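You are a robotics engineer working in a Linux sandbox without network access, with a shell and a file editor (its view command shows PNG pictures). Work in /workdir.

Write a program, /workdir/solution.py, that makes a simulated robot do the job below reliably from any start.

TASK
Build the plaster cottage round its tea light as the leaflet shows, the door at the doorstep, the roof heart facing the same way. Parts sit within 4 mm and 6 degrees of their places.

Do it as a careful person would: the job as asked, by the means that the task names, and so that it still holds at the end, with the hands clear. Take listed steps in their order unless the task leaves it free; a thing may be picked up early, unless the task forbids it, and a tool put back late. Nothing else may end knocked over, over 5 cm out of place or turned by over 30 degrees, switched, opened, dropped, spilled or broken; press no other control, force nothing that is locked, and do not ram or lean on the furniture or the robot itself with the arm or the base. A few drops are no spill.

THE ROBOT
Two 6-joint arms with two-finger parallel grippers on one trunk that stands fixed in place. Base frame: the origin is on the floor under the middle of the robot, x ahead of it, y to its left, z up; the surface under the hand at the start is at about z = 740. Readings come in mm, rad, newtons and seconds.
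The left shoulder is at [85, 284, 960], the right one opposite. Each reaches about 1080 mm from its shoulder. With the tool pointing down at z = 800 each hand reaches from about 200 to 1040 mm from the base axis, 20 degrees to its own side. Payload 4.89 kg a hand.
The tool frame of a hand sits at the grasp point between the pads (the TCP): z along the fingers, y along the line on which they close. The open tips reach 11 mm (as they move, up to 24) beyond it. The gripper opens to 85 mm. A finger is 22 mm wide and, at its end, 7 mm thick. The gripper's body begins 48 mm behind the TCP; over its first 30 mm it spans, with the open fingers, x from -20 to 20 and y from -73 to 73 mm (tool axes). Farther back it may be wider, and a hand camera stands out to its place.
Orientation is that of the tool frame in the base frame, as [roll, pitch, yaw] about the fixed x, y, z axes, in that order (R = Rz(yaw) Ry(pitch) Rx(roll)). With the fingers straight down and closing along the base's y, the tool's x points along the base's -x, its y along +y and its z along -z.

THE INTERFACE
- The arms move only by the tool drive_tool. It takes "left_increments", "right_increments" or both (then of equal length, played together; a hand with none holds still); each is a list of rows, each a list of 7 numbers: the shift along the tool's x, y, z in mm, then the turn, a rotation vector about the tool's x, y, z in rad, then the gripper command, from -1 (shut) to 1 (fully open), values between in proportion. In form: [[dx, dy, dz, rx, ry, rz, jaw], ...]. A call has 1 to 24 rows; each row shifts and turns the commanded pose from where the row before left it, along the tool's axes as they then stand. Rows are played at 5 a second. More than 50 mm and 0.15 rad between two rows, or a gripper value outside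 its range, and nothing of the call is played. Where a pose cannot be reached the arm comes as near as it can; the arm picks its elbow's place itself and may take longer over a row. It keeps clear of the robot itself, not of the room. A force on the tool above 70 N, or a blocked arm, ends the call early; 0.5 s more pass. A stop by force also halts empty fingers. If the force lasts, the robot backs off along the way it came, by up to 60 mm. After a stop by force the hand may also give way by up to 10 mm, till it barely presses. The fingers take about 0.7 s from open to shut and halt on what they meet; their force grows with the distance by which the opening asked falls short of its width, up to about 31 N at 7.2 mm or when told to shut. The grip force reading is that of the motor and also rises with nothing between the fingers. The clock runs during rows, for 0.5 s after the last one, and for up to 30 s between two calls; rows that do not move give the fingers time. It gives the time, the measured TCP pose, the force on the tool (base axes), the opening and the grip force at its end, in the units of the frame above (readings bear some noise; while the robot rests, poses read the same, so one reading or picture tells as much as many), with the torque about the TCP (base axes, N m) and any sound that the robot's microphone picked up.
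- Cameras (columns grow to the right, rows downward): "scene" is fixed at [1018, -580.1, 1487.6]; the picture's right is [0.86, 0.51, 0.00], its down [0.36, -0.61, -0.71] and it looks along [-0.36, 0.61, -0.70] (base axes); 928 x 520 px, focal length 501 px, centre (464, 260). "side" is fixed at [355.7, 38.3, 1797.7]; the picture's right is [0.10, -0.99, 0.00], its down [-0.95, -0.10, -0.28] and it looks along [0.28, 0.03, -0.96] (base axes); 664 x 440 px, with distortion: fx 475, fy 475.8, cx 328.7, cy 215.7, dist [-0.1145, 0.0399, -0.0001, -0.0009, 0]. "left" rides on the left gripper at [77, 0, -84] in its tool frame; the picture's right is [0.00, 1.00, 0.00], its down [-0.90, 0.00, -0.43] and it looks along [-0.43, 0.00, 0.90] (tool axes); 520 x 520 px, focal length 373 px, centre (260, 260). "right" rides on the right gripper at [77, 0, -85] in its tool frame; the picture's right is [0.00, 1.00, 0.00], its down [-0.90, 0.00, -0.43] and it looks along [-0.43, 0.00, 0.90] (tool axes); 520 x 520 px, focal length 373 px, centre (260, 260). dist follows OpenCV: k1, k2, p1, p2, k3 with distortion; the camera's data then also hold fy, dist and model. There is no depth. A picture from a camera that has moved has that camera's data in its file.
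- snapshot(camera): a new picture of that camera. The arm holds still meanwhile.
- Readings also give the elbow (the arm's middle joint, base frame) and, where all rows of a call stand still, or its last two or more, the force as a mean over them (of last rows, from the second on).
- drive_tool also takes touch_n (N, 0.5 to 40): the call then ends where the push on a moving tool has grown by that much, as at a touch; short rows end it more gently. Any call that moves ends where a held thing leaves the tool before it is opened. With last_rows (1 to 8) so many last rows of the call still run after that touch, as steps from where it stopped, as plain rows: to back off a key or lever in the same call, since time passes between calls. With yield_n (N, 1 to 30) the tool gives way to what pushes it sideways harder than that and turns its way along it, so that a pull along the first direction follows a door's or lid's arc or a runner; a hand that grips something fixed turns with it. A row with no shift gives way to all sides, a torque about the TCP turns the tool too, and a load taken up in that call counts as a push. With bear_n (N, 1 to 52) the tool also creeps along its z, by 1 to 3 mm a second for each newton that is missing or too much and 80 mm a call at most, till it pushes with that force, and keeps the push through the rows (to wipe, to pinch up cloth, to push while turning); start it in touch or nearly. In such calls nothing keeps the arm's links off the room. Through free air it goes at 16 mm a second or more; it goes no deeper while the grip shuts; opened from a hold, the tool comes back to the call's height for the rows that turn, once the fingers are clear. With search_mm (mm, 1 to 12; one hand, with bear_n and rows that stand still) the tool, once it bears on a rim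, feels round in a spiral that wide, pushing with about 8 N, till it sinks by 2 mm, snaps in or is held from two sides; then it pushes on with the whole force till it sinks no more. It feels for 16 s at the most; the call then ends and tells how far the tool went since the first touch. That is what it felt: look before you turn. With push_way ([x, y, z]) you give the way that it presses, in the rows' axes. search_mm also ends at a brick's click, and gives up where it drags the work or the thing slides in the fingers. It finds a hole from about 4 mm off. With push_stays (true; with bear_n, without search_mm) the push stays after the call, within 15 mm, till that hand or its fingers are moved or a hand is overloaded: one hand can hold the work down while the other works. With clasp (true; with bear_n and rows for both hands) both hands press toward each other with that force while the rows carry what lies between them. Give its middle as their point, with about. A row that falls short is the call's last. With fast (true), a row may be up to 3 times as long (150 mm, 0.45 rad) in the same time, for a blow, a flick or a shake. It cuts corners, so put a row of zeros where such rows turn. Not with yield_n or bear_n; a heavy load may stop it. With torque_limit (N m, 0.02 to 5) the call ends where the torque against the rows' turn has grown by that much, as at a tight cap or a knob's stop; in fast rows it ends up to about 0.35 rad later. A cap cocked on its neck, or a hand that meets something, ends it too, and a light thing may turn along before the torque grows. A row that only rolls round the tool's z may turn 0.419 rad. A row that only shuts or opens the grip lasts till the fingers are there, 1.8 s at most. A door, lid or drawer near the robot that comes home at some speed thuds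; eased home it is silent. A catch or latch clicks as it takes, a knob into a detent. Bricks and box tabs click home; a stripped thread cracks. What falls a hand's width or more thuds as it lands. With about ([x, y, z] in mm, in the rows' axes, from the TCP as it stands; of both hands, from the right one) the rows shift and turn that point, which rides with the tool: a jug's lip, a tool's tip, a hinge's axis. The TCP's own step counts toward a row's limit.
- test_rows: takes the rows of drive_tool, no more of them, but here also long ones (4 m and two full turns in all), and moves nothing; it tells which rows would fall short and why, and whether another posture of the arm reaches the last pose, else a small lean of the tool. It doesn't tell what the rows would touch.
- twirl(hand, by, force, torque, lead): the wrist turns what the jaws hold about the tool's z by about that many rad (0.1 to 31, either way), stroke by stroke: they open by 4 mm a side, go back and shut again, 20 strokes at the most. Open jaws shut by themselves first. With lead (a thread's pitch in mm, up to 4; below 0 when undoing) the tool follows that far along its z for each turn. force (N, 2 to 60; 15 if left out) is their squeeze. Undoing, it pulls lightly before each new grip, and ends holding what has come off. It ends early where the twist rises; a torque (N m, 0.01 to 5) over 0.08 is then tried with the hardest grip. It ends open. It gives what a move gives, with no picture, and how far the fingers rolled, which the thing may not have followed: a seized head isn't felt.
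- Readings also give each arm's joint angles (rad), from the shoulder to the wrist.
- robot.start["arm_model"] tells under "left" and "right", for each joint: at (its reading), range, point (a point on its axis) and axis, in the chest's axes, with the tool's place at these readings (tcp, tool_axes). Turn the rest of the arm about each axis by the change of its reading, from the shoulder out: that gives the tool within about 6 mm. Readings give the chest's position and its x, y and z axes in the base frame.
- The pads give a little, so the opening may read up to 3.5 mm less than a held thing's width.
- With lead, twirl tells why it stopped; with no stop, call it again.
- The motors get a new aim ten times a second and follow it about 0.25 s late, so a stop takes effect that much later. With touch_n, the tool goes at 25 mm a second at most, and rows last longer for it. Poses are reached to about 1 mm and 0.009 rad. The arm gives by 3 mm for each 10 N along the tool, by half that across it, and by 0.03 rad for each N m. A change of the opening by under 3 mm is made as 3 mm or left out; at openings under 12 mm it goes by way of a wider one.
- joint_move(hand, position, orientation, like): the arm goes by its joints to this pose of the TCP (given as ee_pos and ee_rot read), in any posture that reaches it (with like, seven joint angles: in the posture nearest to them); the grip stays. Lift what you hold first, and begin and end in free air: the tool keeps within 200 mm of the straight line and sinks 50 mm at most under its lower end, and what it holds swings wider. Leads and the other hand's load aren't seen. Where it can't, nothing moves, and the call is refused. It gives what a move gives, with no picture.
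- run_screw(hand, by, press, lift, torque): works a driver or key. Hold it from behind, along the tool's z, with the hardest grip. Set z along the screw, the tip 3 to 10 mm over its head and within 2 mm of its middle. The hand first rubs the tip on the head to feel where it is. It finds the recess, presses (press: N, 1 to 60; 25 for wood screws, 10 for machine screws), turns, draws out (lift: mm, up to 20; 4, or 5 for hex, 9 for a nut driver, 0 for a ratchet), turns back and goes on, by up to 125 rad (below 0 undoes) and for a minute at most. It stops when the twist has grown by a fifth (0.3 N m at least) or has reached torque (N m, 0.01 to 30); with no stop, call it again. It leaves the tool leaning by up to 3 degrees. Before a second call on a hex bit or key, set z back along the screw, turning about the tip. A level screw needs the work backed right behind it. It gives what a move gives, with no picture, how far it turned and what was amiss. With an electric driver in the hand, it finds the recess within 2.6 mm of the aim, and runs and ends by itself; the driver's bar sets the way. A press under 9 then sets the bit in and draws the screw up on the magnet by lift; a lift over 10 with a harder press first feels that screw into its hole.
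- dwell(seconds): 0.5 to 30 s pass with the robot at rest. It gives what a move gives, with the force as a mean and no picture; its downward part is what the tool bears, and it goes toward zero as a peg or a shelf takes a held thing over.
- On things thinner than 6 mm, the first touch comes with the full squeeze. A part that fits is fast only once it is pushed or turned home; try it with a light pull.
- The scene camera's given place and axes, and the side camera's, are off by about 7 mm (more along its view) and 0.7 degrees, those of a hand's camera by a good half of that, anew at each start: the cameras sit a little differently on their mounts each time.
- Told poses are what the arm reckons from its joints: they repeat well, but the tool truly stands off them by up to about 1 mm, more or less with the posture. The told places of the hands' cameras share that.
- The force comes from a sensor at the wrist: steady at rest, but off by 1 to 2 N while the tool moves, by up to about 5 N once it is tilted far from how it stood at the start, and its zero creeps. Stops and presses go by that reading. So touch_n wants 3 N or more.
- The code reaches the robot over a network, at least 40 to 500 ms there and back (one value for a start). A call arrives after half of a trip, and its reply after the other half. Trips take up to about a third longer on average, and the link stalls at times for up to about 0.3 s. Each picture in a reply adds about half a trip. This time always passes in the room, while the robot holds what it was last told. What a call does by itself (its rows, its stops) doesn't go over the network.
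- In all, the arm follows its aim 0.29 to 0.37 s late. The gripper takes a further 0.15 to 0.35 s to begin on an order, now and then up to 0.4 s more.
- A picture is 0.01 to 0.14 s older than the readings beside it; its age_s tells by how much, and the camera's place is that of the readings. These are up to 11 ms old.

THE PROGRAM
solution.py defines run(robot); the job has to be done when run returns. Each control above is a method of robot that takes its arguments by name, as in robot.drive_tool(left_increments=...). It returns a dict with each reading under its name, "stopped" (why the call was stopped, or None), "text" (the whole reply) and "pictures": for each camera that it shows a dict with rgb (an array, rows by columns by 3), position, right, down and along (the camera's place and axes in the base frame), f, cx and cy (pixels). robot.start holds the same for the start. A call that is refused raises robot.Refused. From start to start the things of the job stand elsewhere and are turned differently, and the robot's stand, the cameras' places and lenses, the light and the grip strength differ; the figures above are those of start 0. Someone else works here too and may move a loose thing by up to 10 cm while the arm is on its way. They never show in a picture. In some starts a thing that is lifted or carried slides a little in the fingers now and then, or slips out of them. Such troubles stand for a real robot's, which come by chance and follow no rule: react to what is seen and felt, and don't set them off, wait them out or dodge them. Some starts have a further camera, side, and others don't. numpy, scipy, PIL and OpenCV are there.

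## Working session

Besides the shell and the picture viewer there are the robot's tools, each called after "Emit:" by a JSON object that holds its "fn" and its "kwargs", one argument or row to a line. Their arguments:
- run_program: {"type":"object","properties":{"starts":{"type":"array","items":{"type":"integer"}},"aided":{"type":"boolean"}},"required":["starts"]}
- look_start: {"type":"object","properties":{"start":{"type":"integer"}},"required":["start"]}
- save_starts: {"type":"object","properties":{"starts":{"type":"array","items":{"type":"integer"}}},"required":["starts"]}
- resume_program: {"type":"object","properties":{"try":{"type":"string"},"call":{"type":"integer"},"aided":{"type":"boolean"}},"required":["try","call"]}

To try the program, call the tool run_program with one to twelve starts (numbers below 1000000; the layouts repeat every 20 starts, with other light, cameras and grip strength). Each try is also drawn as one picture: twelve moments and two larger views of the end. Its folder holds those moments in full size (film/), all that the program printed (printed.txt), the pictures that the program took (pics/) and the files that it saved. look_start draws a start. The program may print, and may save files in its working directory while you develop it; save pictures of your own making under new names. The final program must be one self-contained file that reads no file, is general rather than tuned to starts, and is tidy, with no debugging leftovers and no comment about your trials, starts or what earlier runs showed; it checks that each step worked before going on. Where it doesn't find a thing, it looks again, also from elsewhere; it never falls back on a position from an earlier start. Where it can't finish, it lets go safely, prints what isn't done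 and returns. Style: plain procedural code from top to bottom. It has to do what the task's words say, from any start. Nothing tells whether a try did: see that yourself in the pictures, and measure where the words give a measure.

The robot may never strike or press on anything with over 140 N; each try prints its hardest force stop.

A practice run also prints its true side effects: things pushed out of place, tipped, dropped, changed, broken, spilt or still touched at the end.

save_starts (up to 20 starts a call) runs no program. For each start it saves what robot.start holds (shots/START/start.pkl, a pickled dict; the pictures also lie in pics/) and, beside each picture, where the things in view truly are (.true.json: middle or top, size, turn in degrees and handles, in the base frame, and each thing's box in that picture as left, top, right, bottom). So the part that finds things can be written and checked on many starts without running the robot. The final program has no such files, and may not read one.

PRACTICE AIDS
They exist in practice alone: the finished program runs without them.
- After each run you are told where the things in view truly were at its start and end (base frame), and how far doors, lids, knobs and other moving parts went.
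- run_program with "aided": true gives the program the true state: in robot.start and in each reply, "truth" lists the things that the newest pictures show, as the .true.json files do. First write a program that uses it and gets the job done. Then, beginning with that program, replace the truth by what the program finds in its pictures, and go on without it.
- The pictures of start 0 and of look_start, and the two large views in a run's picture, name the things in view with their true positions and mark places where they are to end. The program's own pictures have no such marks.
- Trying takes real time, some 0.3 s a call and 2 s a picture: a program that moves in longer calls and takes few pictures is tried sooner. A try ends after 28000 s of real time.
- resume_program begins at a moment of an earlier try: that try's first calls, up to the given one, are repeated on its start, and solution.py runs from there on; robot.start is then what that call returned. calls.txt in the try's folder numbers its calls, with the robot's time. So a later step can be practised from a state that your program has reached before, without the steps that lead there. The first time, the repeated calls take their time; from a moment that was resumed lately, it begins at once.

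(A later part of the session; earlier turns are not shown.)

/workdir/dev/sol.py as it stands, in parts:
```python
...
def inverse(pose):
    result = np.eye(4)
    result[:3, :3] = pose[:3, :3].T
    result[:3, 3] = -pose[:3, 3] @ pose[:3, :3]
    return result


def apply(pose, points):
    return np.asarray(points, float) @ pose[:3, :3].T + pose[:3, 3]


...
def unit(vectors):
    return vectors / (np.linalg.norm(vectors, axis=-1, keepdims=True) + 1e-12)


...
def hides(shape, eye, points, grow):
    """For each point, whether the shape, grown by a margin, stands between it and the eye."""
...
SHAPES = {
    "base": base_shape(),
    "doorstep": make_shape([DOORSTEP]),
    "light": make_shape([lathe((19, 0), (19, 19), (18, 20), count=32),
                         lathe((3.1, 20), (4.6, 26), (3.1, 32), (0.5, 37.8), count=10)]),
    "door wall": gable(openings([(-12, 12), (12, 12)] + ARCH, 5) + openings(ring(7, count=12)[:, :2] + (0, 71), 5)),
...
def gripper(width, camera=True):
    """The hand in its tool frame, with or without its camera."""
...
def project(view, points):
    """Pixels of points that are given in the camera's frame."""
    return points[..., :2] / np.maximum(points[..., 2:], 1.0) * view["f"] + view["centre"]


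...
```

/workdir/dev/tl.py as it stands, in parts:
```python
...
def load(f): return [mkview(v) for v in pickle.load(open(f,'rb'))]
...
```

Emit:
{"fn": "run_program", "kwargs": {
  "starts": [100,101,102,103,104,105,106,107,108,109]
}}

```text
start 100: the program ran to its end; ended at 995 s after 413 calls; force stops 0; side effects: none; picture: runs/029_start100/film.png
truly, at the start (base frame, mm): cottage base middle [834.0, 24.0, 752.0], turned 2.0 degrees; battery tea light middle [884.0, -121.0, 759.0], turned -161.0 degrees; cottage heart wall middle [788.0, 371.0, 810.0], turned -91.0 degrees; cottage door wall middle [787.0, 239.0, 810.0], turned -91.0 degrees; cottage side wall middle [718.0, 372.0, 780.0], turned -91.0 degrees; cottage side wall middle [717.0, 240.0, 780.0], turned -91.0 degrees; cottage roof slab middle [576.0, 33.0, 754.0], turned -171.0 degrees; cottage roof slab middle [634.0, -122.0, 754.0], turned 98.0 degrees; cottage ridge beam middle [707.0, -200.0, 746.0], turned -104.0 degrees; cottage chimney middle [737.0, -273.0, 756.0], turned -17.0 degrees; cottage roof heart middle [994.0, -234.0, 764.0], turned 175.0 degrees; pink mould half middle [669.0, -417.0, 750.0], turned -87.0 degrees; blue mould half middle [769.0, -417.0, 749.0], turned -87.0 degrees; wall rack middle [752.0, 306.0, 749.0], turned -91.0 degrees
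truly, at the end (base frame, mm): cottage base middle [834.0, 24.0, 752.0], turned 2.0 degrees; battery tea light middle [833.0, 23.0, 771.0], turned -156.0 degrees; cottage heart wall middle [831.0, 68.0, 814.0], turned -177.0 degrees; cottage door wall middle [835.0, -22.0, 814.0], turned 2.0 degrees; cottage side wall middle [874.0, 25.0, 784.0], turned 92.0 degrees; cottage side wall middle [794.0, 22.0, 784.0], turned -87.0 degrees; cottage roof slab middle [799.0, 22.0, 838.0], turned -178.0 degrees; cottage roof slab middle [867.0, 25.0, 838.0], turned 2.0 degrees; cottage ridge beam middle [833.0, 22.0, 858.0], turned -178.0 degrees; cottage chimney middle [831.0, 68.0, 880.0], turned 13.0 degrees; cottage roof heart middle [835.0, -22.0, 888.0], turned -178.0 degrees
The cottage is built.

start 101: the program ran to its end; ended at 898 s after 378 calls; force stops 0; side effects: none; picture: runs/029_start101/film.png
truly, at the start (base frame, mm): cottage base middle [706.0, 56.0, 752.0], turned -80.0 degrees; battery tea light middle [844.0, -92.0, 759.0], turned 114.0 degrees; cottage heart wall middle [715.0, 384.0, 810.0], turned -115.0 degrees; cottage door wall middle [659.0, 264.0, 810.0], turned -115.0 degrees; cottage side wall middle [652.0, 413.0, 780.0], turned -115.0 degrees; cottage side wall middle [596.0, 294.0, 780.0], turned -115.0 degrees; cottage roof slab middle [676.0, -71.0, 754.0], turned -92.0 degrees; cottage roof slab middle [528.0, -179.0, 754.0], turned 109.0 degrees; cottage ridge beam middle [692.0, -220.0, 746.0], turned -98.0 degrees; cottage chimney middle [556.0, 4.0, 756.0], turned 8.0 degrees; cottage roof heart middle [850.0, -174.0, 764.0], turned -95.0 degrees; wall rack middle [655.0, 339.0, 749.0], turned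 -115.0 degrees; pink mould half middle [619.0, -417.0, 750.0], turned -87.0 degrees; blue mould half middle [719.0, -417.0, 749.0], turned -87.0 degrees; cottage leaflet middle [926.0, 175.0, 873.0], turned -88.0 degrees
truly, at the end (base frame, mm): cottage base middle [706.0, 56.0, 752.0], turned -80.0 degrees; battery tea light middle [705.0, 56.0, 771.0], turned 125.0 degrees; cottage heart wall middle [750.0, 64.0, 814.0], turned 100.0 degrees; cottage door wall middle [661.0, 48.0, 814.0], turned 100.0 degrees; cottage side wall middle [698.0, 95.0, 784.0], turned -169.0 degrees; cottage side wall middle [713.0, 16.0, 784.0], turned -170.0 degrees; cottage roof slab middle [712.0, 23.0, 838.0], turned -80.0 degrees; cottage roof slab middle [699.0, 89.0, 838.0], turned 100.0 degrees; cottage ridge beam middle [706.0, 56.0, 858.0], turned -79.0 degrees; cottage chimney middle [750.0, 64.0, 880.0], turned 17.0 degrees; cottage roof heart middle [661.0, 47.0, 888.0], turned -80.0 degrees; pink mould half middle [619.0, -417.0, 750.0], turned -87.0 degrees
The cottage is built.

start 102: the program ran to its end; ended at 876 s after 367 calls; force stops 0; side effects: none; picture: runs/029_start102/film.png
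truly, at the start (base frame, mm): cottage base middle [623.0, 54.0, 752.0], turned -93.0 degrees; battery tea light middle [804.0, -1.0, 759.0], turned 8.0 degrees; cottage heart wall middle [717.0, 372.0, 810.0], turned -81.0 degrees; cottage door wall middle [738.0, 242.0, 810.0], turned -81.0 degrees; cottage side wall middle [648.0, 360.0, 780.0], turned -81.0 degrees; cottage side wall middle [669.0, 230.0, 780.0], turned -81.0 degrees; cottage roof slab middle [777.0, -80.0, 754.0], turned 99.0 degrees; cottage roof slab middle [832.0, -296.0, 754.0], turned -110.0 degrees; cottage ridge beam middle [615.0, -103.0, 746.0], turned 53.0 degrees; cottage chimney middle [665.0, -264.0, 756.0], turned 150.0 degrees; cottage roof heart middle [725.0, -204.0, 764.0], turned 39.0 degrees; wall rack middle [693.0, 301.0, 749.0], turned -81.0 degrees; pink mould half middle [619.0, -417.0, 750.0], turned -87.0 degrees; blue mould half middle [719.0, -417.0, 749.0], turned -87.0 degrees
truly, at the end (base frame, mm): cottage base middle [623.0, 54.0, 752.0], turned -93.0 degrees; battery tea light middle [623.0, 54.0, 771.0], turned 6.0 degrees; cottage heart wall middle [669.0, 52.0, 814.0], turned 87.0 degrees; cottage door wall middle [578.0, 57.0, 814.0], turned -92.0 degrees; cottage side wall middle [625.0, 95.0, 784.0], turned -3.0 degrees; cottage side wall middle [621.0, 15.0, 784.0], turned -3.0 degrees; cottage roof slab middle [625.0, 88.0, 838.0], turned 87.0 degrees; cottage roof slab middle [622.0, 20.0, 838.0], turned -93.0 degrees; cottage ridge beam middle [623.0, 54.0, 858.0], turned 87.0 degrees; cottage chimney middle [668.0, 52.0, 880.0], turned 177.0 degrees; cottage roof heart middle [578.0, 57.0, 888.0], turned 87.0 degrees; pink mould half middle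 [619.0, -417.0, 750.0], turned -87.0 degrees
The cottage is built.

start 103: the program ran to its end; ended at 998 s after 408 calls; force stops 0; side effects: none; picture: runs/029_start103/film.png
truly, at the start (base frame, mm): cottage base middle [659.0, 43.0, 752.0], turned -86.0 degrees; battery tea light middle [797.0, 47.0, 759.0], turned -176.0 degrees; cottage heart wall middle [675.0, 390.0, 810.0], turned -106.0 degrees; cottage door wall middle [639.0, 263.0, 810.0], turned -106.0 degrees; cottage side wall middle [607.0, 408.0, 780.0], turned -106.0 degrees; cottage side wall middle [572.0, 281.0, 780.0], turned -106.0 degrees; cottage roof slab middle [596.0, -81.0, 754.0], turned -96.0 degrees; cottage roof slab middle [665.0, -212.0, 754.0], turned 96.0 degrees; cottage ridge beam middle [789.0, -138.0, 746.0], turned -29.0 degrees; cottage chimney middle [487.0, -244.0, 756.0], turned 111.0 degrees; cottage roof heart middle [799.0, -294.0, 764.0], turned -36.0 degrees; wall rack middle [623.0, 336.0, 749.0], turned -106.0 degrees; pink mould half middle [619.0, -417.0, 750.0], turned -87.0 degrees; blue mould half middle [719.0, -417.0, 749.0], turned -87.0 degrees
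truly, at the end (base frame, mm): cottage base middle [659.0, 43.0, 752.0], turned -86.0 degrees; battery tea light middle [658.0, 43.0, 771.0], turned -160.0 degrees; cottage heart wall middle [704.0, 47.0, 814.0], turned 94.0 degrees; cottage door wall middle [614.0, 40.0, 814.0], turned 94.0 degrees; cottage side wall middle [657.0, 83.0, 784.0], turned -176.0 degrees; cottage side wall middle [661.0, 3.0, 784.0], turned -176.0 degrees; cottage roof slab middle [661.0, 10.0, 838.0], turned -86.0 degrees; cottage roof slab middle [657.0, 77.0, 838.0], turned 94.0 degrees; cottage ridge beam middle [658.0, 43.0, 858.0], turned -86.0 degrees; cottage chimney middle [704.0, 47.0, 880.0], turned 145.0 degrees; cottage roof heart middle [615.0, 40.0, 888.0], turned 94.0 degrees; pink mould half middle [619.0, -417.0, 750.0], turned -87.0 degrees; wall rack middle [623.0, 336.0, 749.0], turned -106.0 degrees
The cottage is built.

start 104: the program ran to its end; ended at 858 s after 379 calls; force stops 0; side effects: none; picture: runs/029_start104/film.png
truly, at the start (base frame, mm): cottage base middle [663.0, 58.0, 752.0], turned 122.0 degrees; battery tea light middle [774.0, -187.0, 759.0], turned -163.0 degrees; cottage heart wall middle [671.0, 366.0, 810.0], turned -117.0 degrees; cottage door wall middle [611.0, 249.0, 810.0], turned -117.0 degrees; cottage side wall middle [609.0, 398.0, 780.0], turned -117.0 degrees; cottage side wall middle [548.0, 281.0, 780.0], turned -117.0 degrees; cottage roof slab middle [508.0, -264.0, 754.0], turned 103.0 degrees; cottage roof slab middle [696.0, -89.0, 754.0], turned 93.0 degrees; cottage ridge beam middle [888.0, -254.0, 746.0], turned -59.0 degrees; cottage chimney middle [626.0, -186.0, 756.0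], turned -157.0 degrees; cottage roof heart middle [699.0, -264.0, 764.0], turned 47.0 degrees; wall rack middle [610.0, 324.0, 749.0], turned -117.0 degrees; pink mould half middle [619.0, -417.0, 750.0], turned -87.0 degrees; blue mould half middle [719.0, -417.0, 749.0], turned -87.0 degrees
truly, at the end (base frame, mm): cottage base middle [663.0, 58.0, 752.0], turned 122.0 degrees; battery tea light middle [663.0, 58.0, 771.0], turned -145.0 degrees; cottage heart wall middle [625.0, 35.0, 814.0], turned 122.0 degrees; cottage door wall middle [702.0, 83.0, 814.0], turned 122.0 degrees; cottage side wall middle [684.0, 24.0, 784.0], turned -148.0 degrees; cottage side wall middle [643.0, 92.0, 784.0], turned -148.0 degrees; cottage roof slab middle [682.0, 30.0, 838.0], turned -58.0 degrees; cottage roof slab middle [646.0, 88.0, 838.0], turned 122.0 degrees; cottage ridge beam middle [663.0, 59.0, 858.0], turned -58.0 degrees; cottage chimney middle [625.0, 34.0, 880.0], turned -139.0 degrees; cottage roof heart middle [702.0, 83.0, 888.0], turned -58.0 degrees; pink mould half middle [619.0, -417.0, 750.0], turned -87.0 degrees; wall rack middle [610.0, 324.0, 749.0], turned -117.0 degrees
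The cottage is built.

start 105: the program ran to its end; ended at 1070 s after 444 calls; force stops 0; side effects: none; picture: runs/029_start105/film.png
truly, at the start (base frame, mm): cottage base middle [719.0, 97.0, 752.0], turned -90.0 degrees; battery tea light middle [865.0, 120.0, 759.0], turned -168.0 degrees; cottage heart wall middle [695.0, 396.0, 810.0], turned -83.0 degrees; cottage door wall middle [712.0, 266.0, 810.0], turned -83.0 degrees; cottage side wall middle [626.0, 387.0, 780.0], turned -83.0 degrees; cottage side wall middle [643.0, 257.0, 780.0], turned -83.0 degrees; cottage roof slab middle [806.0, -36.0, 754.0], turned -101.0 degrees; cottage roof slab middle [605.0, -125.0, 754.0], turned -95.0 degrees; cottage ridge beam middle [730.0, -161.0, 746.0], turned 21.0 degrees; cottage chimney middle [717.0, -257.0, 756.0], turned 80.0 degrees; cottage roof heart middle [869.0, -112.0, 764.0], turned 158.0 degrees; wall rack middle [669.0, 327.0, 749.0], turned -83.0 degrees; pink mould half middle [669.0, -367.0, 750.0], turned -87.0 degrees; blue mould half middle [769.0, -367.0, 749.0], turned -87.0 degrees
truly, at the end (base frame, mm): cottage base middle [719.0, 97.0, 752.0], turned -90.0 degrees; battery tea light middle [718.0, 97.0, 771.0], turned -168.0 degrees; cottage heart wall middle [765.0, 98.0, 814.0], turned 90.0 degrees; cottage door wall middle [674.0, 98.0, 814.0], turned -90.0 degrees; cottage side wall middle [719.0, 138.0, 784.0], turned 180.0 degrees; cottage side wall middle [719.0, 57.0, 784.0], turned 0.0 degrees; cottage roof slab middle [720.0, 132.0, 838.0], turned 90.0 degrees; cottage roof slab middle [719.0, 64.0, 838.0], turned -90.0 degrees; cottage ridge beam middle [719.0, 98.0, 858.0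], turned 90.0 degrees; cottage chimney middle [765.0, 98.0, 880.0], turned 109.0 degrees; cottage roof heart middle [674.0, 98.0, 888.0], turned -90.0 degrees
The cottage is built.

start 106: the program ran to its end; ended at 1033 s after 389 calls; force stops 0; side effects: none; picture: runs/029_start106/film.png
truly, at the start (base frame, mm): cottage base middle [769.0, 147.0, 752.0], turned -90.0 degrees; battery tea light middle [902.0, 106.0, 759.0], turned -145.0 degrees; cottage heart wall middle [775.0, 461.0, 810.0], turned -83.0 degrees; cottage door wall middle [791.0, 330.0, 810.0], turned -83.0 degrees; cottage side wall middle [705.0, 453.0, 780.0], turned -83.0 degrees; cottage side wall middle [722.0, 322.0, 780.0], turned -83.0 degrees; cottage roof slab middle [800.0, -45.0, 754.0], turned -77.0 degrees; cottage roof slab middle [962.0, -154.0, 754.0], turned -9.0 degrees; cottage ridge beam middle [669.0, -148.0, 746.0], turned -171.0 degrees; cottage chimney middle [638.0, 101.0, 756.0], turned 103.0 degrees; cottage roof heart middle [1010.0, -23.0, 764.0], turned 178.0 degrees; wall rack middle [748.0, 392.0, 749.0], turned -83.0 degrees; pink mould half middle [719.0, -317.0, 750.0], turned -87.0 degrees; blue mould half middle [819.0, -317.0, 749.0], turned -87.0 degrees
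truly, at the end (base frame, mm): cottage base middle [769.0, 147.0, 752.0], turned -90.0 degrees; battery tea light middle [769.0, 148.0, 771.0], turned -145.0 degrees; cottage heart wall middle [815.0, 148.0, 814.0], turned 90.0 degrees; cottage door wall middle [723.0, 148.0, 814.0], turned -90.0 degrees; cottage side wall middle [768.0, 108.0, 784.0], turned 180.0 degrees; cottage side wall middle [769.0, 188.0, 784.0], turned 0.0 degrees; cottage roof slab middle [769.0, 114.0, 838.0], turned -90.0 degrees; cottage roof slab middle [770.0, 182.0, 838.0], turned 90.0 degrees; cottage ridge beam middle [769.0, 148.0, 858.0], turned -90.0 degrees; cottage chimney middle [815.0, 148.0, 880.0], turned 97.0 degrees; cottage roof heart middle [723.0, 147.0, 888.0], turned -90.0 degrees
The cottage is built.

start 107: the program ran to its end; ended at 1197 s after 520 calls; force stops 0; side effects: none; picture: runs/029_start107/film.png
truly, at the start (base frame, mm): cottage base middle [542.0, 93.0, 752.0], turned -90.0 degrees; battery tea light middle [896.0, -160.0, 759.0], turned -161.0 degrees; cottage heart wall middle [635.0, 389.0, 810.0], turned -80.0 degrees; cottage door wall middle [658.0, 259.0, 810.0], turned -80.0 degrees; cottage side wall middle [566.0, 377.0, 780.0], turned -80.0 degrees; cottage side wall middle [589.0, 247.0, 780.0], turned -80.0 degrees; cottage roof slab middle [526.0, -85.0, 754.0], turned 8.0 degrees; cottage roof slab middle [711.0, -48.0, 754.0], turned -8.0 degrees; cottage ridge beam middle [664.0, -212.0, 746.0], turned -101.0 degrees; cottage chimney middle [668.0, 101.0, 756.0], turned 178.0 degrees; cottage roof heart middle [721.0, -145.0, 764.0], turned -22.0 degrees; blue mould half middle [669.0, -367.0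, 749.0], turned -87.0 degrees; wall rack middle [612.0, 318.0, 749.0], turned -80.0 degrees; pink mould half middle [569.0, -367.0, 750.0], turned -87.0 degrees; cottage leaflet middle [927.0, 132.0, 873.0], turned -88.0 degrees; clamp bar middle [724.0, -572.0, 756.0], turned -90.0 degrees
truly, at the end (base frame, mm): cottage base middle [542.0, 93.0, 752.0], turned -90.0 degrees; battery tea light middle [541.0, 93.0, 771.0], turned -141.0 degrees; cottage heart wall middle [587.0, 93.0, 814.0], turned 89.0 degrees; cottage door wall middle [497.0, 94.0, 814.0], turned -90.0 degrees; cottage side wall middle [541.0, 134.0, 784.0], turned -180.0 degrees; cottage side wall middle [541.0, 54.0, 784.0], turned -1.0 degrees; cottage roof slab middle [542.0, 128.0, 838.0], turned 90.0 degrees; cottage roof slab middle [542.0, 59.0, 838.0], turned -90.0 degrees; cottage ridge beam middle [542.0, 94.0, 858.0], turned -90.0 degrees; cottage chimney middle [587.0, 93.0, 880.0], turned -169.0 degrees; cottage roof heart middle [497.0, 93.0, 888.0], turned 89.0 degrees; pink mould half middle [569.0, -367.0, 750.0], turned -87.0 degrees; wall rack middle [612.0, 318.0, 749.0], turned -80.0 degrees
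The cottage is built.

start 108: the program ran to its end; ended at 1566 s after 571 calls; force stops 0; side effects: none; picture: runs/029_start108/film.png
truly, at the start (base frame, mm): cottage base middle [626.0, 25.0, 752.0], turned 29.0 degrees; battery tea light middle [765.0, -44.0, 759.0], turned 14.0 degrees; cottage heart wall middle [625.0, 365.0, 810.0], turned -70.0 degrees; cottage door wall middle [670.0, 241.0, 810.0], turned -70.0 degrees; cottage side wall middle [559.0, 342.0, 780.0], turned -70.0 degrees; cottage side wall middle [604.0, 217.0, 780.0], turned -70.0 degrees; cottage roof slab middle [807.0, -153.0, 754.0], turned 97.0 degrees; cottage roof slab middle [638.0, -149.0, 754.0], turned 81.0 degrees; cottage ridge beam middle [657.0, -239.0, 746.0], turned -70.0 degrees; cottage chimney middle [897.0, -277.0, 756.0], turned -34.0 degrees; cottage roof heart middle [752.0, -264.0, 764.0], turned -100.0 degrees; blue mould half middle [719.0, -417.0, 749.0], turned -87.0 degrees; pink mould half middle [619.0, -417.0, 750.0], turned -87.0 degrees; wall rack middle [614.0, 291.0, 749.0], turned -70.0 degrees
truly, at the end (base frame, mm): cottage base middle [626.0, 25.0, 752.0], turned 29.0 degrees; battery tea light middle [626.0, 25.0, 771.0], turned -5.0 degrees; cottage heart wall middle [603.0, 64.0, 814.0], turned -151.0 degrees; cottage door wall middle [648.0, -15.0, 814.0], turned 29.0 degrees; cottage side wall middle [591.0, 5.0, 784.0], turned -60.0 degrees; cottage side wall middle [661.0, 45.0, 784.0], turned -61.0 degrees; cottage roof slab middle [596.0, 7.0, 838.0], turned -151.0 degrees; cottage roof slab middle [655.0, 41.0, 838.0], turned 29.0 degrees; cottage ridge beam middle [626.0, 24.0, 858.0], turned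 -151.0 degrees; cottage chimney middle [603.0, 63.0, 880.0], turned 12.0 degrees; cottage roof heart middle [647.0, -15.0, 888.0], turned -151.0 degrees; pink mould half middle [619.0, -417.0, 750.0], turned -87.0 degrees; wall rack middle [614.0, 291.0, 749.0], turned -70.0 degrees
The cottage is built.

start 109: the program ran to its end; ended at 977 s after 367 calls; force stops 0; side effects: none; picture: runs/029_start109/film.png
truly, at the start (base frame, mm): cottage base middle [586.0, 12.0, 752.0], turned -146.0 degrees; battery tea light middle [765.0, -136.0, 759.0], turned 139.0 degrees; cottage heart wall middle [648.0, 388.0, 810.0], turned -80.0 degrees; cottage door wall middle [671.0, 258.0, 810.0], turned -80.0 degrees; cottage side wall middle [579.0, 376.0, 780.0], turned -80.0 degrees; cottage side wall middle [602.0, 246.0, 780.0], turned -80.0 degrees; cottage roof slab middle [784.0, 196.0, 754.0], turned 153.0 degrees; cottage roof slab middle [492.0, -172.0, 754.0], turned 68.0 degrees; cottage ridge beam middle [752.0, -231.0, 746.0], turned 106.0 degrees; cottage chimney middle [751.0, 84.0, 756.0], turned 52.0 degrees; cottage roof heart middle [922.0, -292.0, 764.0], turned -157.0 degrees; wall rack middle [625.0, 317.0, 749.0], turned -80.0 degrees; pink mould half middle [619.0, -417.0, 750.0], turned -87.0 degrees; blue mould half middle [719.0, -417.0, 749.0], turned -87.0 degrees
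truly, at the end (base frame, mm): cottage base middle [586.0, 12.0, 752.0], turned -146.0 degrees; battery tea light middle [586.0, 12.0, 771.0], turned 158.0 degrees; cottage heart wall middle [612.0, -25.0, 814.0], turned -146.0 degrees; cottage door wall middle [561.0, 50.0, 814.0], turned 34.0 degrees; cottage side wall middle [619.0, 35.0, 784.0], turned 124.0 degrees; cottage side wall middle [553.0, -10.0, 784.0], turned -56.0 degrees; cottage roof slab middle [558.0, -6.0, 838.0], turned -146.0 degrees; cottage roof slab middle [614.0, 32.0, 838.0], turned 34.0 degrees; cottage ridge beam middle [587.0, 12.0, 858.0], turned 35.0 degrees; cottage chimney middle [612.0, -25.0, 880.0], turned 41.0 degrees; cottage roof heart middle [561.0, 50.0, 888.0], turned -146.0 degrees; pink mould half middle [619.0, -417.0, 750.0], turned -87.0 degrees; wall rack middle [625.0, 317.0, 749.0], turned -80.0 degrees
The cottage is built.
```

```bash
cd /workdir; python3 dev/st.py 029 400; ls runs/029_start101 | head; ls runs/029_start101/pics | wc -l; cat dev/mv2.py; ls *.png dev/*.png 2>/dev/null
```

```text
100  survey ds0.85/0.28|tl:P0.0 survey ds0.81/0.35|tl:.|dw:.|hw:.|fsw:..|ssw:..|frs:22.|srs:.|rb:.|rh:2S[2,0,-5].|c:. t=994.9
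101  survey ds0.82/0.25|tl:.|dw:.|hw:.|fsw:.(7).|ssw:..|frs:2.|srs:.|rb:.|rh:.|c:. t=897.8
102  survey ds0.84/0.17|tl:.|dw:.|hw:2S[1,3,4].|fsw:..|ssw:..|frs:.|srs:.|rb:2S[-0,3,-0].|rh:.|c:. t=876.4
103  survey ds0.81/0.13|tl: survey ds0.79/0.11|tl:.|dw:.|hw:.|fsw:..|ssw:..|frs:.|srs:.|rb:.|rh:.|c:. t=997.7
104  survey ds0.88/0.24|tl:.|dw:.|hw:.|fsw:..|ssw:..|frs:2S[0,2,-0].|srs:.|rb:.|rh:2.|c:2. t=857.5
105  survey ds0.83/0.32|tl:.|dw:.|hw:.|fsw:2S[-0,3,1]..|ssw:..|frs:.|srs:.|rb:2!insert failed 28.1 [71!2S[0,5,-0] downT survey ds0.89/0.05|rb:.|rh:22.|c:. t=1070.3
106  survey ds0.76/0.28|tl:.|dw:.|hw:.|fsw:2..|ssw:..|frs:.|srs:!rescue ('right', np.fl!22S[3,7,-4] downT.|rb:2.|rh:.|c:2. t=1032.6
107  survey ds0.91/0.22|tl:.|dw:2S[7,25,0]!insert failed 9.9 [497!S[7,25,0]2S[9,30,1] downT survey ds0.91/0.26|dw:.|hw:.|fsw:..|ssw:..|frs:DROP!insert failed 18.4 [66! downF survey ds0.97/0.27|frs:.|srs:.|rb:DROP survey ds0.89/0.15|rb:.|rh:2.|c:. t=1196.8
108  survey ds0.64/0.24|tl: survey ds0.69/0.27|tl:.|dw:2S[0,6,4](7)2S[0,6,4](7)S[0,6,4](7)2S[-3,10,7]!insert failed 9.9 [637!S[-3,10,7]2S[-2,14,9] downT survey ds0.7/0.32|dw:DROP!insert failed 6.8 [556! downF survey ds0.7/0.28|dw:2S[0,6,4].|hw:.|fsw:..|ssw:..|frs:.|srs:.|rb:.|rh:22S[-1,1,1].|c:. t=1566.0
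109  survey ds0.73/0.24|tl:.|dw:.|hw:.|fsw:..|ssw:..|frs:.|srs:.|rb:2.|rh:.|c:. t=976.7
calls.txt
film
film.png
log.txt
pics
printed.txt
solution.py
state.pkl
views.pkl
216
"""mv2.py run:n run:n ... montage of views (plain) with optional overlay (suffix o)"""
import sys,pickle,glob,numpy as np,cv2
ims=[];cache={}
for a in sys.argv[1:]:
    r,ns=a.split(':')
    if r not in cache: cache[r]=pickle.load(open(sorted(glob.glob(f'/workdir/runs/*{r}'))[-1]+'/views.pkl','rb'))
    V,F=cache[r]
    for n in ns.split(','):
        o=n.endswith('o'); n=int(n.rstrip('o')); im=V[n]['image'].copy(); t=f'{r} v{n}'
        if o:
            for k,f in enumerate({f[1]:f for f in F if f[0]==n}.values()):
                for q in f[5]: cv2.circle(im,tuple(np.rint(q*8).astype(int)),5,[(255,0,0),(0,0,255),(255,160,0)][k%3],-1,cv2.LINE_AA,3)
                t+=f' {f[1]} {f[2]:.2f}'
        cv2.putText(im,t,(4,16),0,0.45,(255,255,0),1); ims.append(im)
S=520; cols=min(len(ims),3)
W=np.zeros((S*((len(ims)+cols-1)//cols),S*cols,3),np.uint8)
for k,i in enumerate(ims): W[k//cols*S:k//cols*S+S,k%cols*S:k%cols*S+S]=i
cv2.imwrite('/workdir/dev/m.png',W[...,::-1])
dev/m.png
dev/m2.png
dev/m3.png
dev/scenes0.png
dev/scenes12.png
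dev/scenes16.png
dev/scenes4.png
dev/scenes8.png
```

View /workdir/runs/029_start101/film.png

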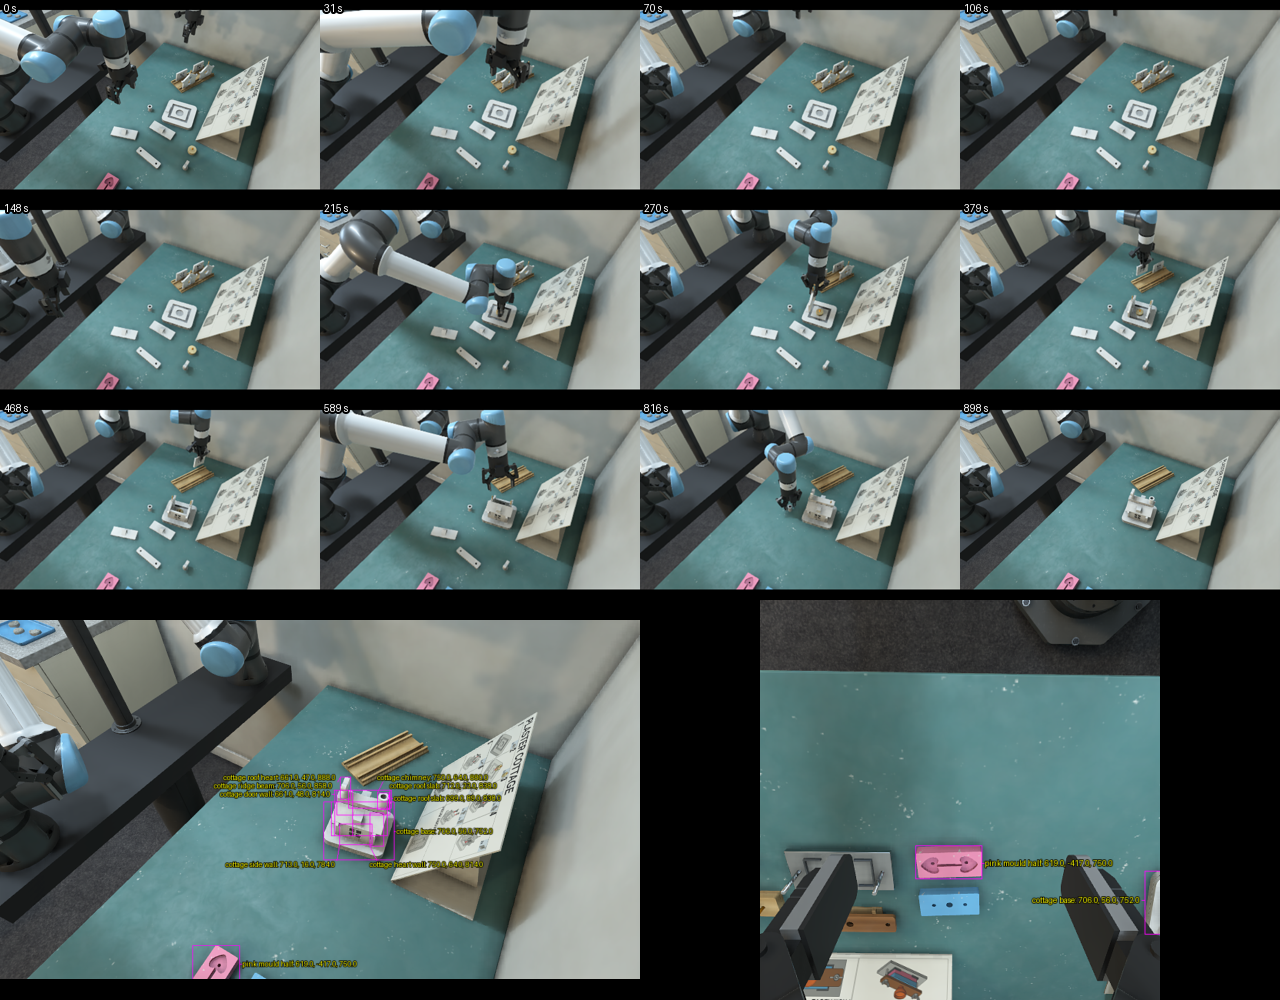

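```bash
cd /workdir/dev; export OMP_NUM_THREADS=1; cat > sym.py <<'EOF'
from tl import *
import sol
rows=[]
for run in ('029_start102','029_start107'):
  V,F=pickle.load(open(f'/workdir/runs/{run}/views.pkl','rb')); row=[]
  for kind in ('heart','door wall','heart wall','side wall'):
    for side in (1,-1):
        best=(0,None)
        for v in V:
            cam=v['camera']@v['mount']
            for k,p,st in v['things']:
                if k!=kind or any(h[0]==kind for h in v['held'].values()): continue
                if st is not None and kind in ('heart',) : continue
                m=apply(p,SHAPES[k]['middle']); d=cam[:3,3]-m; c=side*unit(d)@p[:3,1]
                px=project(v,apply(inverse(cam),m[None]))[0]
                if px.min()<70 or px.max()>450 or c<0.2: continue
                oth=[(SHAPES[kk],pp) for kk,pp,_ in v['things'] if pp is not p]+[(gripper(round(v['width']),False),v['tool'])]
                if any(hides(s,apply(inverse(q),cam[:3,3]),apply(inverse(q),m[None]),0)[0] for s,q in oth): continue
                sc=c/np.linalg.norm(d)**1.5
                if sc>best[0]: best=(sc,v,px,SHAPES[k]['radius']*v['f']/np.linalg.norm(d))
        if best[1] is None: row.append(np.zeros((300,300,3),np.uint8)); continue
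        _,v,px,r=best; r*=1.05
        M=np.array([[150/r,0,150-px[0]*150/r],[0,150/r,150-px[1]*150/r]])
        im=cv2.warpAffine(v['image'],M,(300,300),flags=cv2.INTER_CUBIC); cv2.putText(im,f'{kind} {side} v{v["n"]}',(4,16),0,0.5,(255,255,0),1); row.append(im)
  rows+= [np.hstack(row[:4]),np.hstack(row[4:])]
cv2.imwrite('m.png',np.vstack(rows)[...,::-1])
EOF
python3 sym.py
```

```text
(no output)
```

View /workdir/dev/m.png

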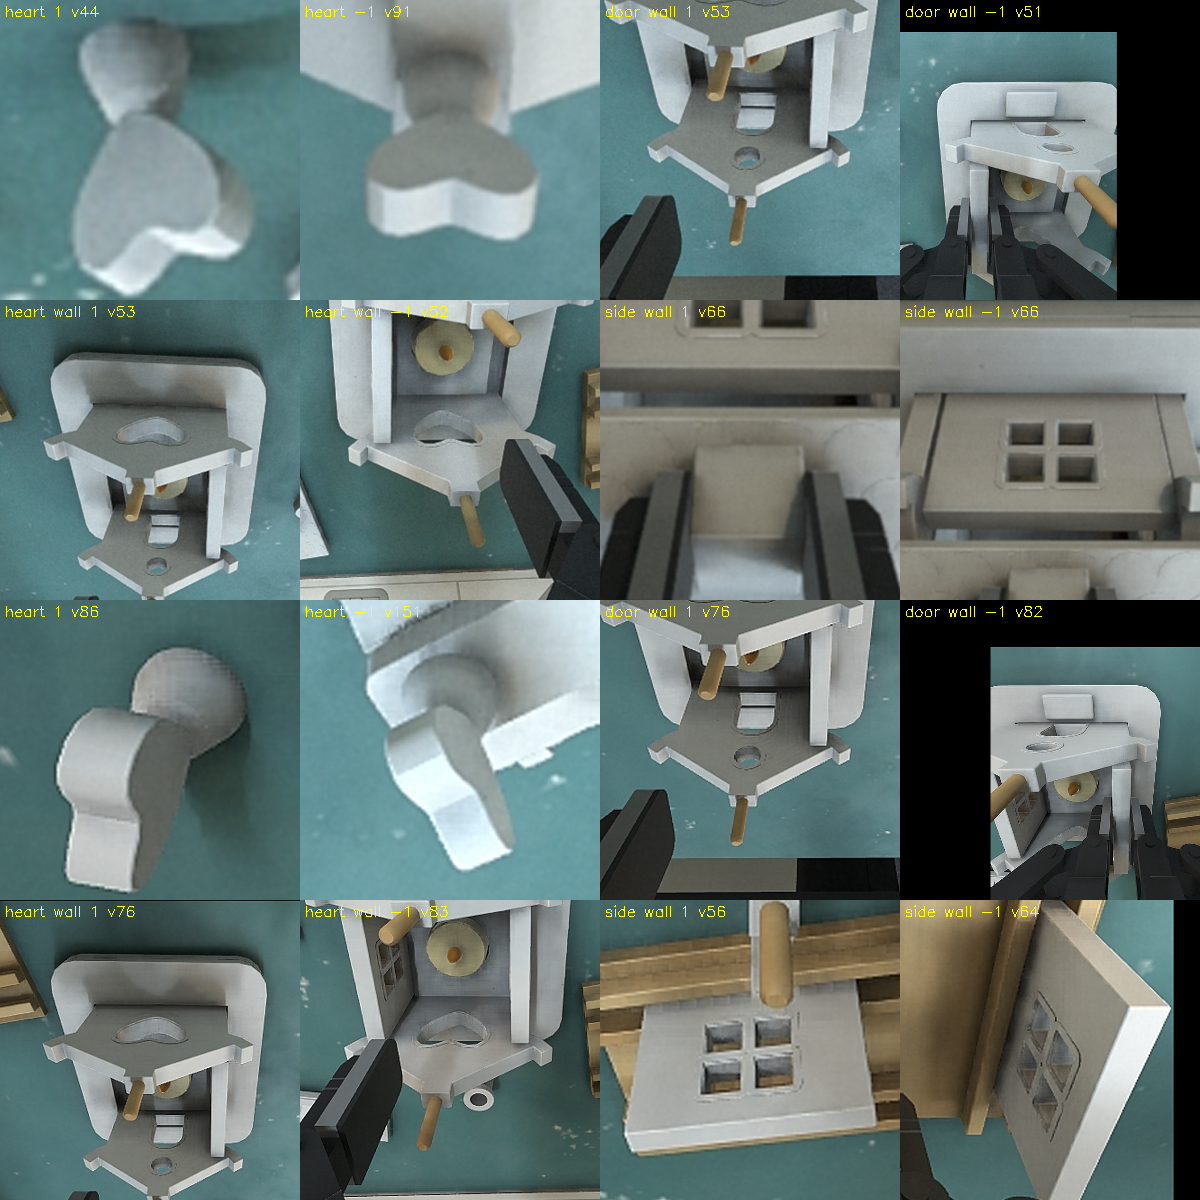

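```bash
cd /workdir/dev; export OMP_NUM_THREADS=1; cat > leaf.py <<'EOF'
from tl import *
import glob
rows=[]
for run in sorted(glob.glob('/workdir/runs/029_start*')):
  V,F=pickle.load(open(run+'/views.pkl','rb'))
  L=[p for k,p,_ in V[40]['things'] if k=='leaflet']
  if not L: print(run,'none'); continue
  p=L[0]; W,H=640,455
  u,w=np.meshgrid(np.linspace(210.5,-210.5,W),np.linspace(1,0,H))
  P=apply(p,np.dstack([-96.5+143.5*w,u,3.5+261.5*w]).reshape(-1,3))
  acc=np.zeros((H*W,3)); best=np.zeros(H*W); n=p[:3,:3]@unit(np.array([-261.5,0,143.5]))
  for v in V[:45]:
    cam=v['camera']@v['mount']; q=apply(inverse(cam),P); px=project(v,q).astype(np.float32)
    d=cam[:3,3]-P; sc=(unit(d)@n)/np.linalg.norm(d,axis=1)**2*((q[:,2]>30)&(px.min(1)>2)&(px[:,0]<517)&(px[:,1]<300))
    im=cv2.remap(v['image'],px.reshape(H,W,2),None,cv2.INTER_CUBIC).reshape(-1,3)
    b=sc>best; acc[b]=im[b]; best[b]=sc[b]
  im=acc.reshape(H,W,3).astype(np.uint8); cv2.putText(im,run[-3:],(4,16),0,0.5,(255,0,0),1); rows.append((np.mean(best>0),im)); print(run[-3:],len(L),rows[-1][0].round(2))
rows=[r[1] for r in sorted(rows,key=lambda r:-r[0])[:4]]
cv2.imwrite('m.png',np.vstack([np.hstack(rows[:2]),np.hstack(rows[2:4])])[...,::-1])
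EOF
python3 leaf.py; cat rect.py | head -30
```

```text
100 2 0.43
101 2 0.63
102 2 0.52
103 2 0.55
104 2 0.22
105 2 0.39
106 2 0.14
107 2 0.66
108 2 0.55
109 2 0.49
import pickle,numpy as np,cv2,sys
from scipy.spatial.transform import Rotation as Rot
np.set_printoptions(precision=2,suppress=True,linewidth=200)
L=pickle.load(open('runs/003_start7/views.pkl','rb')); CAL=pickle.load(open('dev/cal3.pkl','rb'))
def cam(v):
    x=CAL[v['hand']]
    p=v['pic']; R=np.array([p['right'],p['down'],p['along']]).T
    U,_,Vt=np.linalg.svd(R); R=U@Vt
    return R@Rot.from_rotvec(x[3:6]).as_matrix(), p['position']+R@x[:3]
def proj(v,P):
    R,c=cam(v); q=(P-c)@R; p=v['pic']
    return q[...,:2]/q[...,2:]*p['f']+[p['cx']-.5,p['cy']-.5]
def Rz(a): return Rot.from_euler('z',a,degrees=True).as_matrix()
def rect(i,o,u,v,ur,vr,s=8,grid=5):
    a,b=np.meshgrid(np.arange(ur[0],ur[1],1/s),np.arange(vr[1],vr[0],-1/s))
    P=np.array(o)+a[...,None]*u+b[...,None]*v
    uv=proj(L[i],P).astype(np.float32)
    im=cv2.remap(L[i]['pic']['rgb'],uv[...,0],uv[...,1],cv2.INTER_CUBIC)
    ov=im.copy()
    for g in range(int(np.ceil(ur[0]/grid))*grid,int(ur[1]),grid):
        x=int(round((g-ur[0])*s)); cv2.line(ov,(x,0),(x,im.shape[0]),(255,0,0) if g%10==0 else (0,0,255),1)
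        if g%10==0: cv2.putText(im,str(g),(x+2,12),0,0.4,(255,255,0),1)
    for g in range(int(np.ceil(vr[0]/grid))*grid,int(vr[1]),grid):
        y=int(round((vr[1]-g)*s)); cv2.line(ov,(0,y),(im.shape[1],y),(255,0,0) if g%10==0 else (0,0,255),1)
        if g%10==0: cv2.putText(im,str(g),(2,y-2),0,0.4,(255,255,0),1)
    return cv2.addWeighted(im,0.75,ov,0.25,0)
def save(ims,cols,f='dev/m.png'):
    h=max(i.shape[0] for i in ims); w=max(i.shape[1] for i in ims)
    W=np.zeros((h*((len(ims)+cols-1)//cols),w*cols,3),np.uint8)
    for k,i in enumerate(ims): W[k//cols*h:k//cols*h+i.shape[0],k%cols*w:k%cols*w+i.shape[1]]=i
```

View /workdir/dev/m.png

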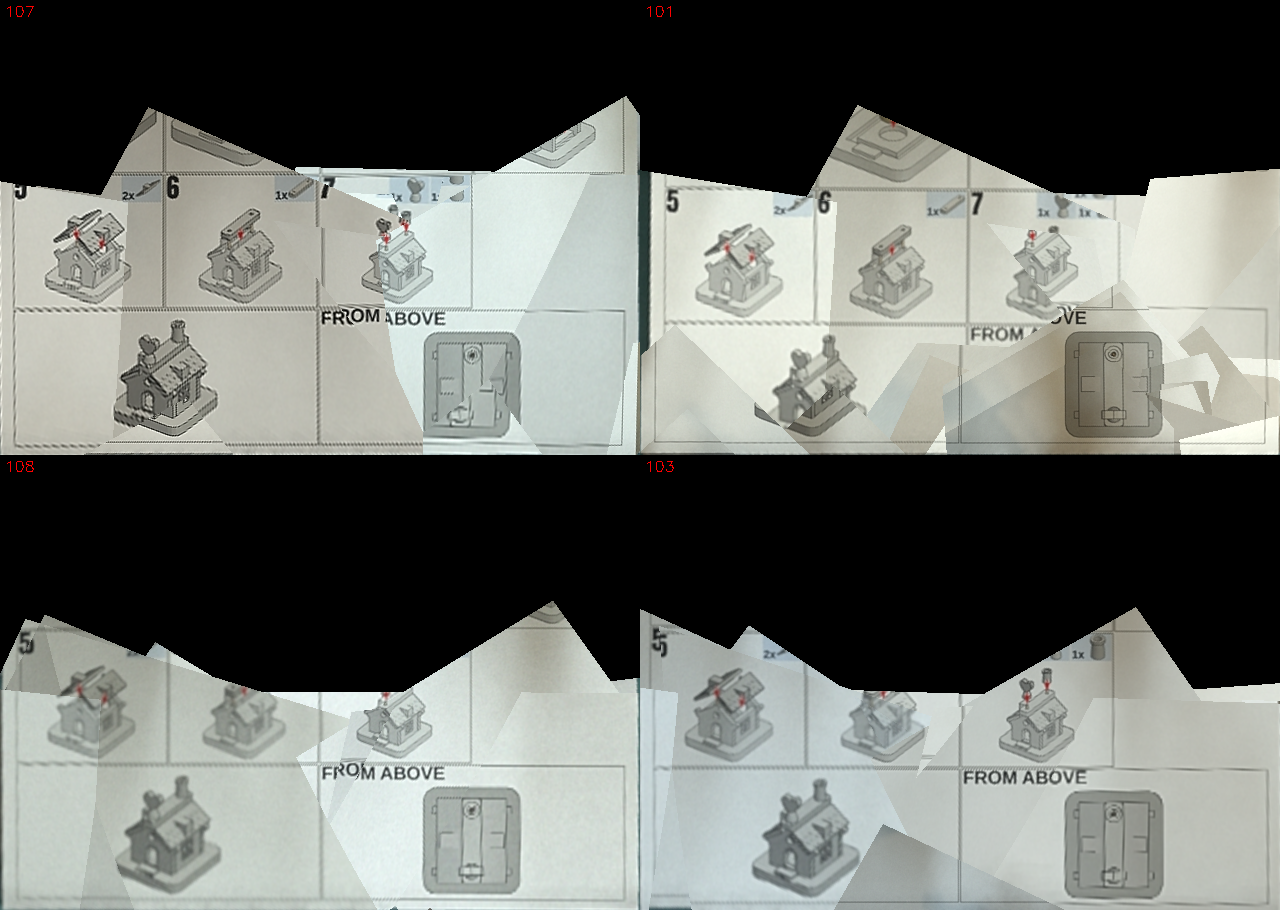

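```bash
cd /workdir; awk '/===== door wall/{c++} c==1' runs/029_start108/log.txt | grep -v -E "steer|view" | cut -c1-170 | head -40; echo; awk '/===== ridge/{c++} c==1' runs/029_start105/log.txt | grep -v -E "steer" | cut -c1-170 | head -22
```

```text
===== door wall 398.3
pick door wall left 0.96 [-0.04 -0.08  0.    0.    0.   -0.13] 1.15
gripped 9.9 5.4 [ 0.8  0.  -0.2] [  11.68    0.     85.62  -14.12    0.   -179.45]
second look 0.84 0.94 0.95 [ 0.41 -0.05  5.76 -0.06  3.81 -0.04]
held 0.95 SLID [ 0.37 -0.05  6.36 -0.06  3.57 -0.04] 9.9
cottage 0.95 [ 0.07  0.26 -0.82  0.    0.   -0.04] 739.52
held 0.97 SLID [ 0.38 -0.03  6.33 -0.1   3.6  -0.07] 9.9
cottage 0.95 [0.11 0.31 0.25 0.   0.   0.01] 739.77
stopped left stopped in row 10 (left hand): the force on the tool changed by as much as was asked; the commanded pose now lies on the row's line, as far along as the tool
lowered (0, 0) 6.98 [ 1.9 -0.5  0.1] [0.17 0.09 0.06] [-0.64  0.08  6.98 -0.16  0.12 -0.09]
second look 0.9 0.96 0.96 [-0.01 -0.03 -0.59  0.08  0.76 -0.06]
held 0.96 SLID [ 0.46 -0.08  5.71 -0.    4.36 -0.14] 9.9
cottage 0.96 [ 0.3  -0.45 -0.07  0.    0.    0.05] 739.7
stopped left stopped in row 10 (left hand): the force on the tool changed by as much as was asked; the commanded pose now lies on the row's line, as far along as the tool
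lowered (0, 0) 7.28 [ 0.2 -1.  -0.2] [0.06 0.11 0.04] [-0.19 -0.05  7.28 -0.02 -0.07 -0.13]
held 0.96 SLID [ 0.48 -0.09  5.65  0.04  4.3  -0.12] 9.9
cottage 0.95 [-0.18 -0.43  0.06  0.    0.    0.01] 739.76
stopped left stopped in row 9 (left hand): the force on the tool changed by as much as was asked; the commanded pose now lies on the row's line, as far along as the tool 
lowered (0, 0.9) 6.74 [-0.5 -0.7  0.9] [0.06 0.06 0.04] [ 0.9  -0.65  6.74 -0.24 -0.14  0.12]
second look 0.88 0.95 0.99 [-3.84 -0.11  4.26 -0.2   3.22  0.22]
held 0.99 SLID [-3.02 -0.2   9.81 -0.14  7.37  0.16] 9.9
!! insert failed 9.9 [637.3 -22.8 869.5]
held 0.95 SLID [-3.14 -0.19 10.06 -0.23  7.41  0.14] 9.9
second look 0.74 0.97 0.98 [ 0.71  0.    4.32  0.19  1.88 -0.32]
held 0.98 SLID [-2.1  -0.18 14.47 -0.08  9.3  -0.22] 9.9
stopped left stopped in row 23 (left hand): the force on the tool changed by as much as was asked; the commanded pose now lies on the row's line, as far along as the tool
set down True [ 2.09 -0.66  0.12 -0.04 -0.21 -0.16] [ 1.1 -1.1 -0.1]
cottage 0.93 [-0.22  0.95  1.    0.    0.   -0.13] 740.75
stock [('base', 626.0, 24.0, 0.68), ('leaflet', 985.0, -624.0, 0.84), ('leaflet', 984.0, 77.0, 0.8), ('rack', 614.0, 291.0, 0.74), ('side wall', 604.0, 217.0, 0.89), ('si
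missing []
cottage 0.93 [-0.09 -0.43 -0.33  0.    0.    0.05] 740.42
doorstep 0.7 0.32
built light 0.87 0.87 [-0.33  0.09 -0.09  0.11  0.89 -0.35]

===== ridge beam 665.3
  view 77 right 682.6 call 282
pick beam right 0.94 [-0.24  0.01  0.    0.    0.   -0.02] 1.75
  view 78 right 690.9 call 286
gripped 28.1 18.0 [ 0.3  0.7 -0.4] [-0.   -0.   26.04  0.   -0.   90.  ]
  view 79 right 697.8 call 289
  view 80 right 701.0 call 292
second look 0.48 0.7 0.7 [-0.16  0.01  3.94 -0.   -0.17  0.02]
held 0.48  [ 0.36  0.    0.56  0.   -0.   -0.  ] 28.1
!! insert failed 28.1 [710.8  97.5 949.7]
  view 81 right 705.0 call 294
  view 82 right 708.4 call 297
second look 0.52 0.73 0.73 [-0.35  0.02  4.46 -0.   -0.44  0.03]
held 0.73 SLID [ 0.01  0.02  5.03 -0.   -0.44  0.03] 28.1
  view 83 right 717.9 call 301
held 0.97 SLID [ 0.04  0.02  4.92  0.   -0.41  0.03] 28.1
stopped right stopped in row 3 (right hand): the force on the tool changed by as much as was asked; the commanded pose now lies on the row's line, as far along as the too
set down True [-0.74 -1.11  0.26 -0.24  0.09 -0.23] [-0.5  0.9  0. ]
  view 84 right 738.9 call 309
  view 85 right 743.7 call 311
  view 86 right 748.5 call 313
  view 87 right 752.8 call 315
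```

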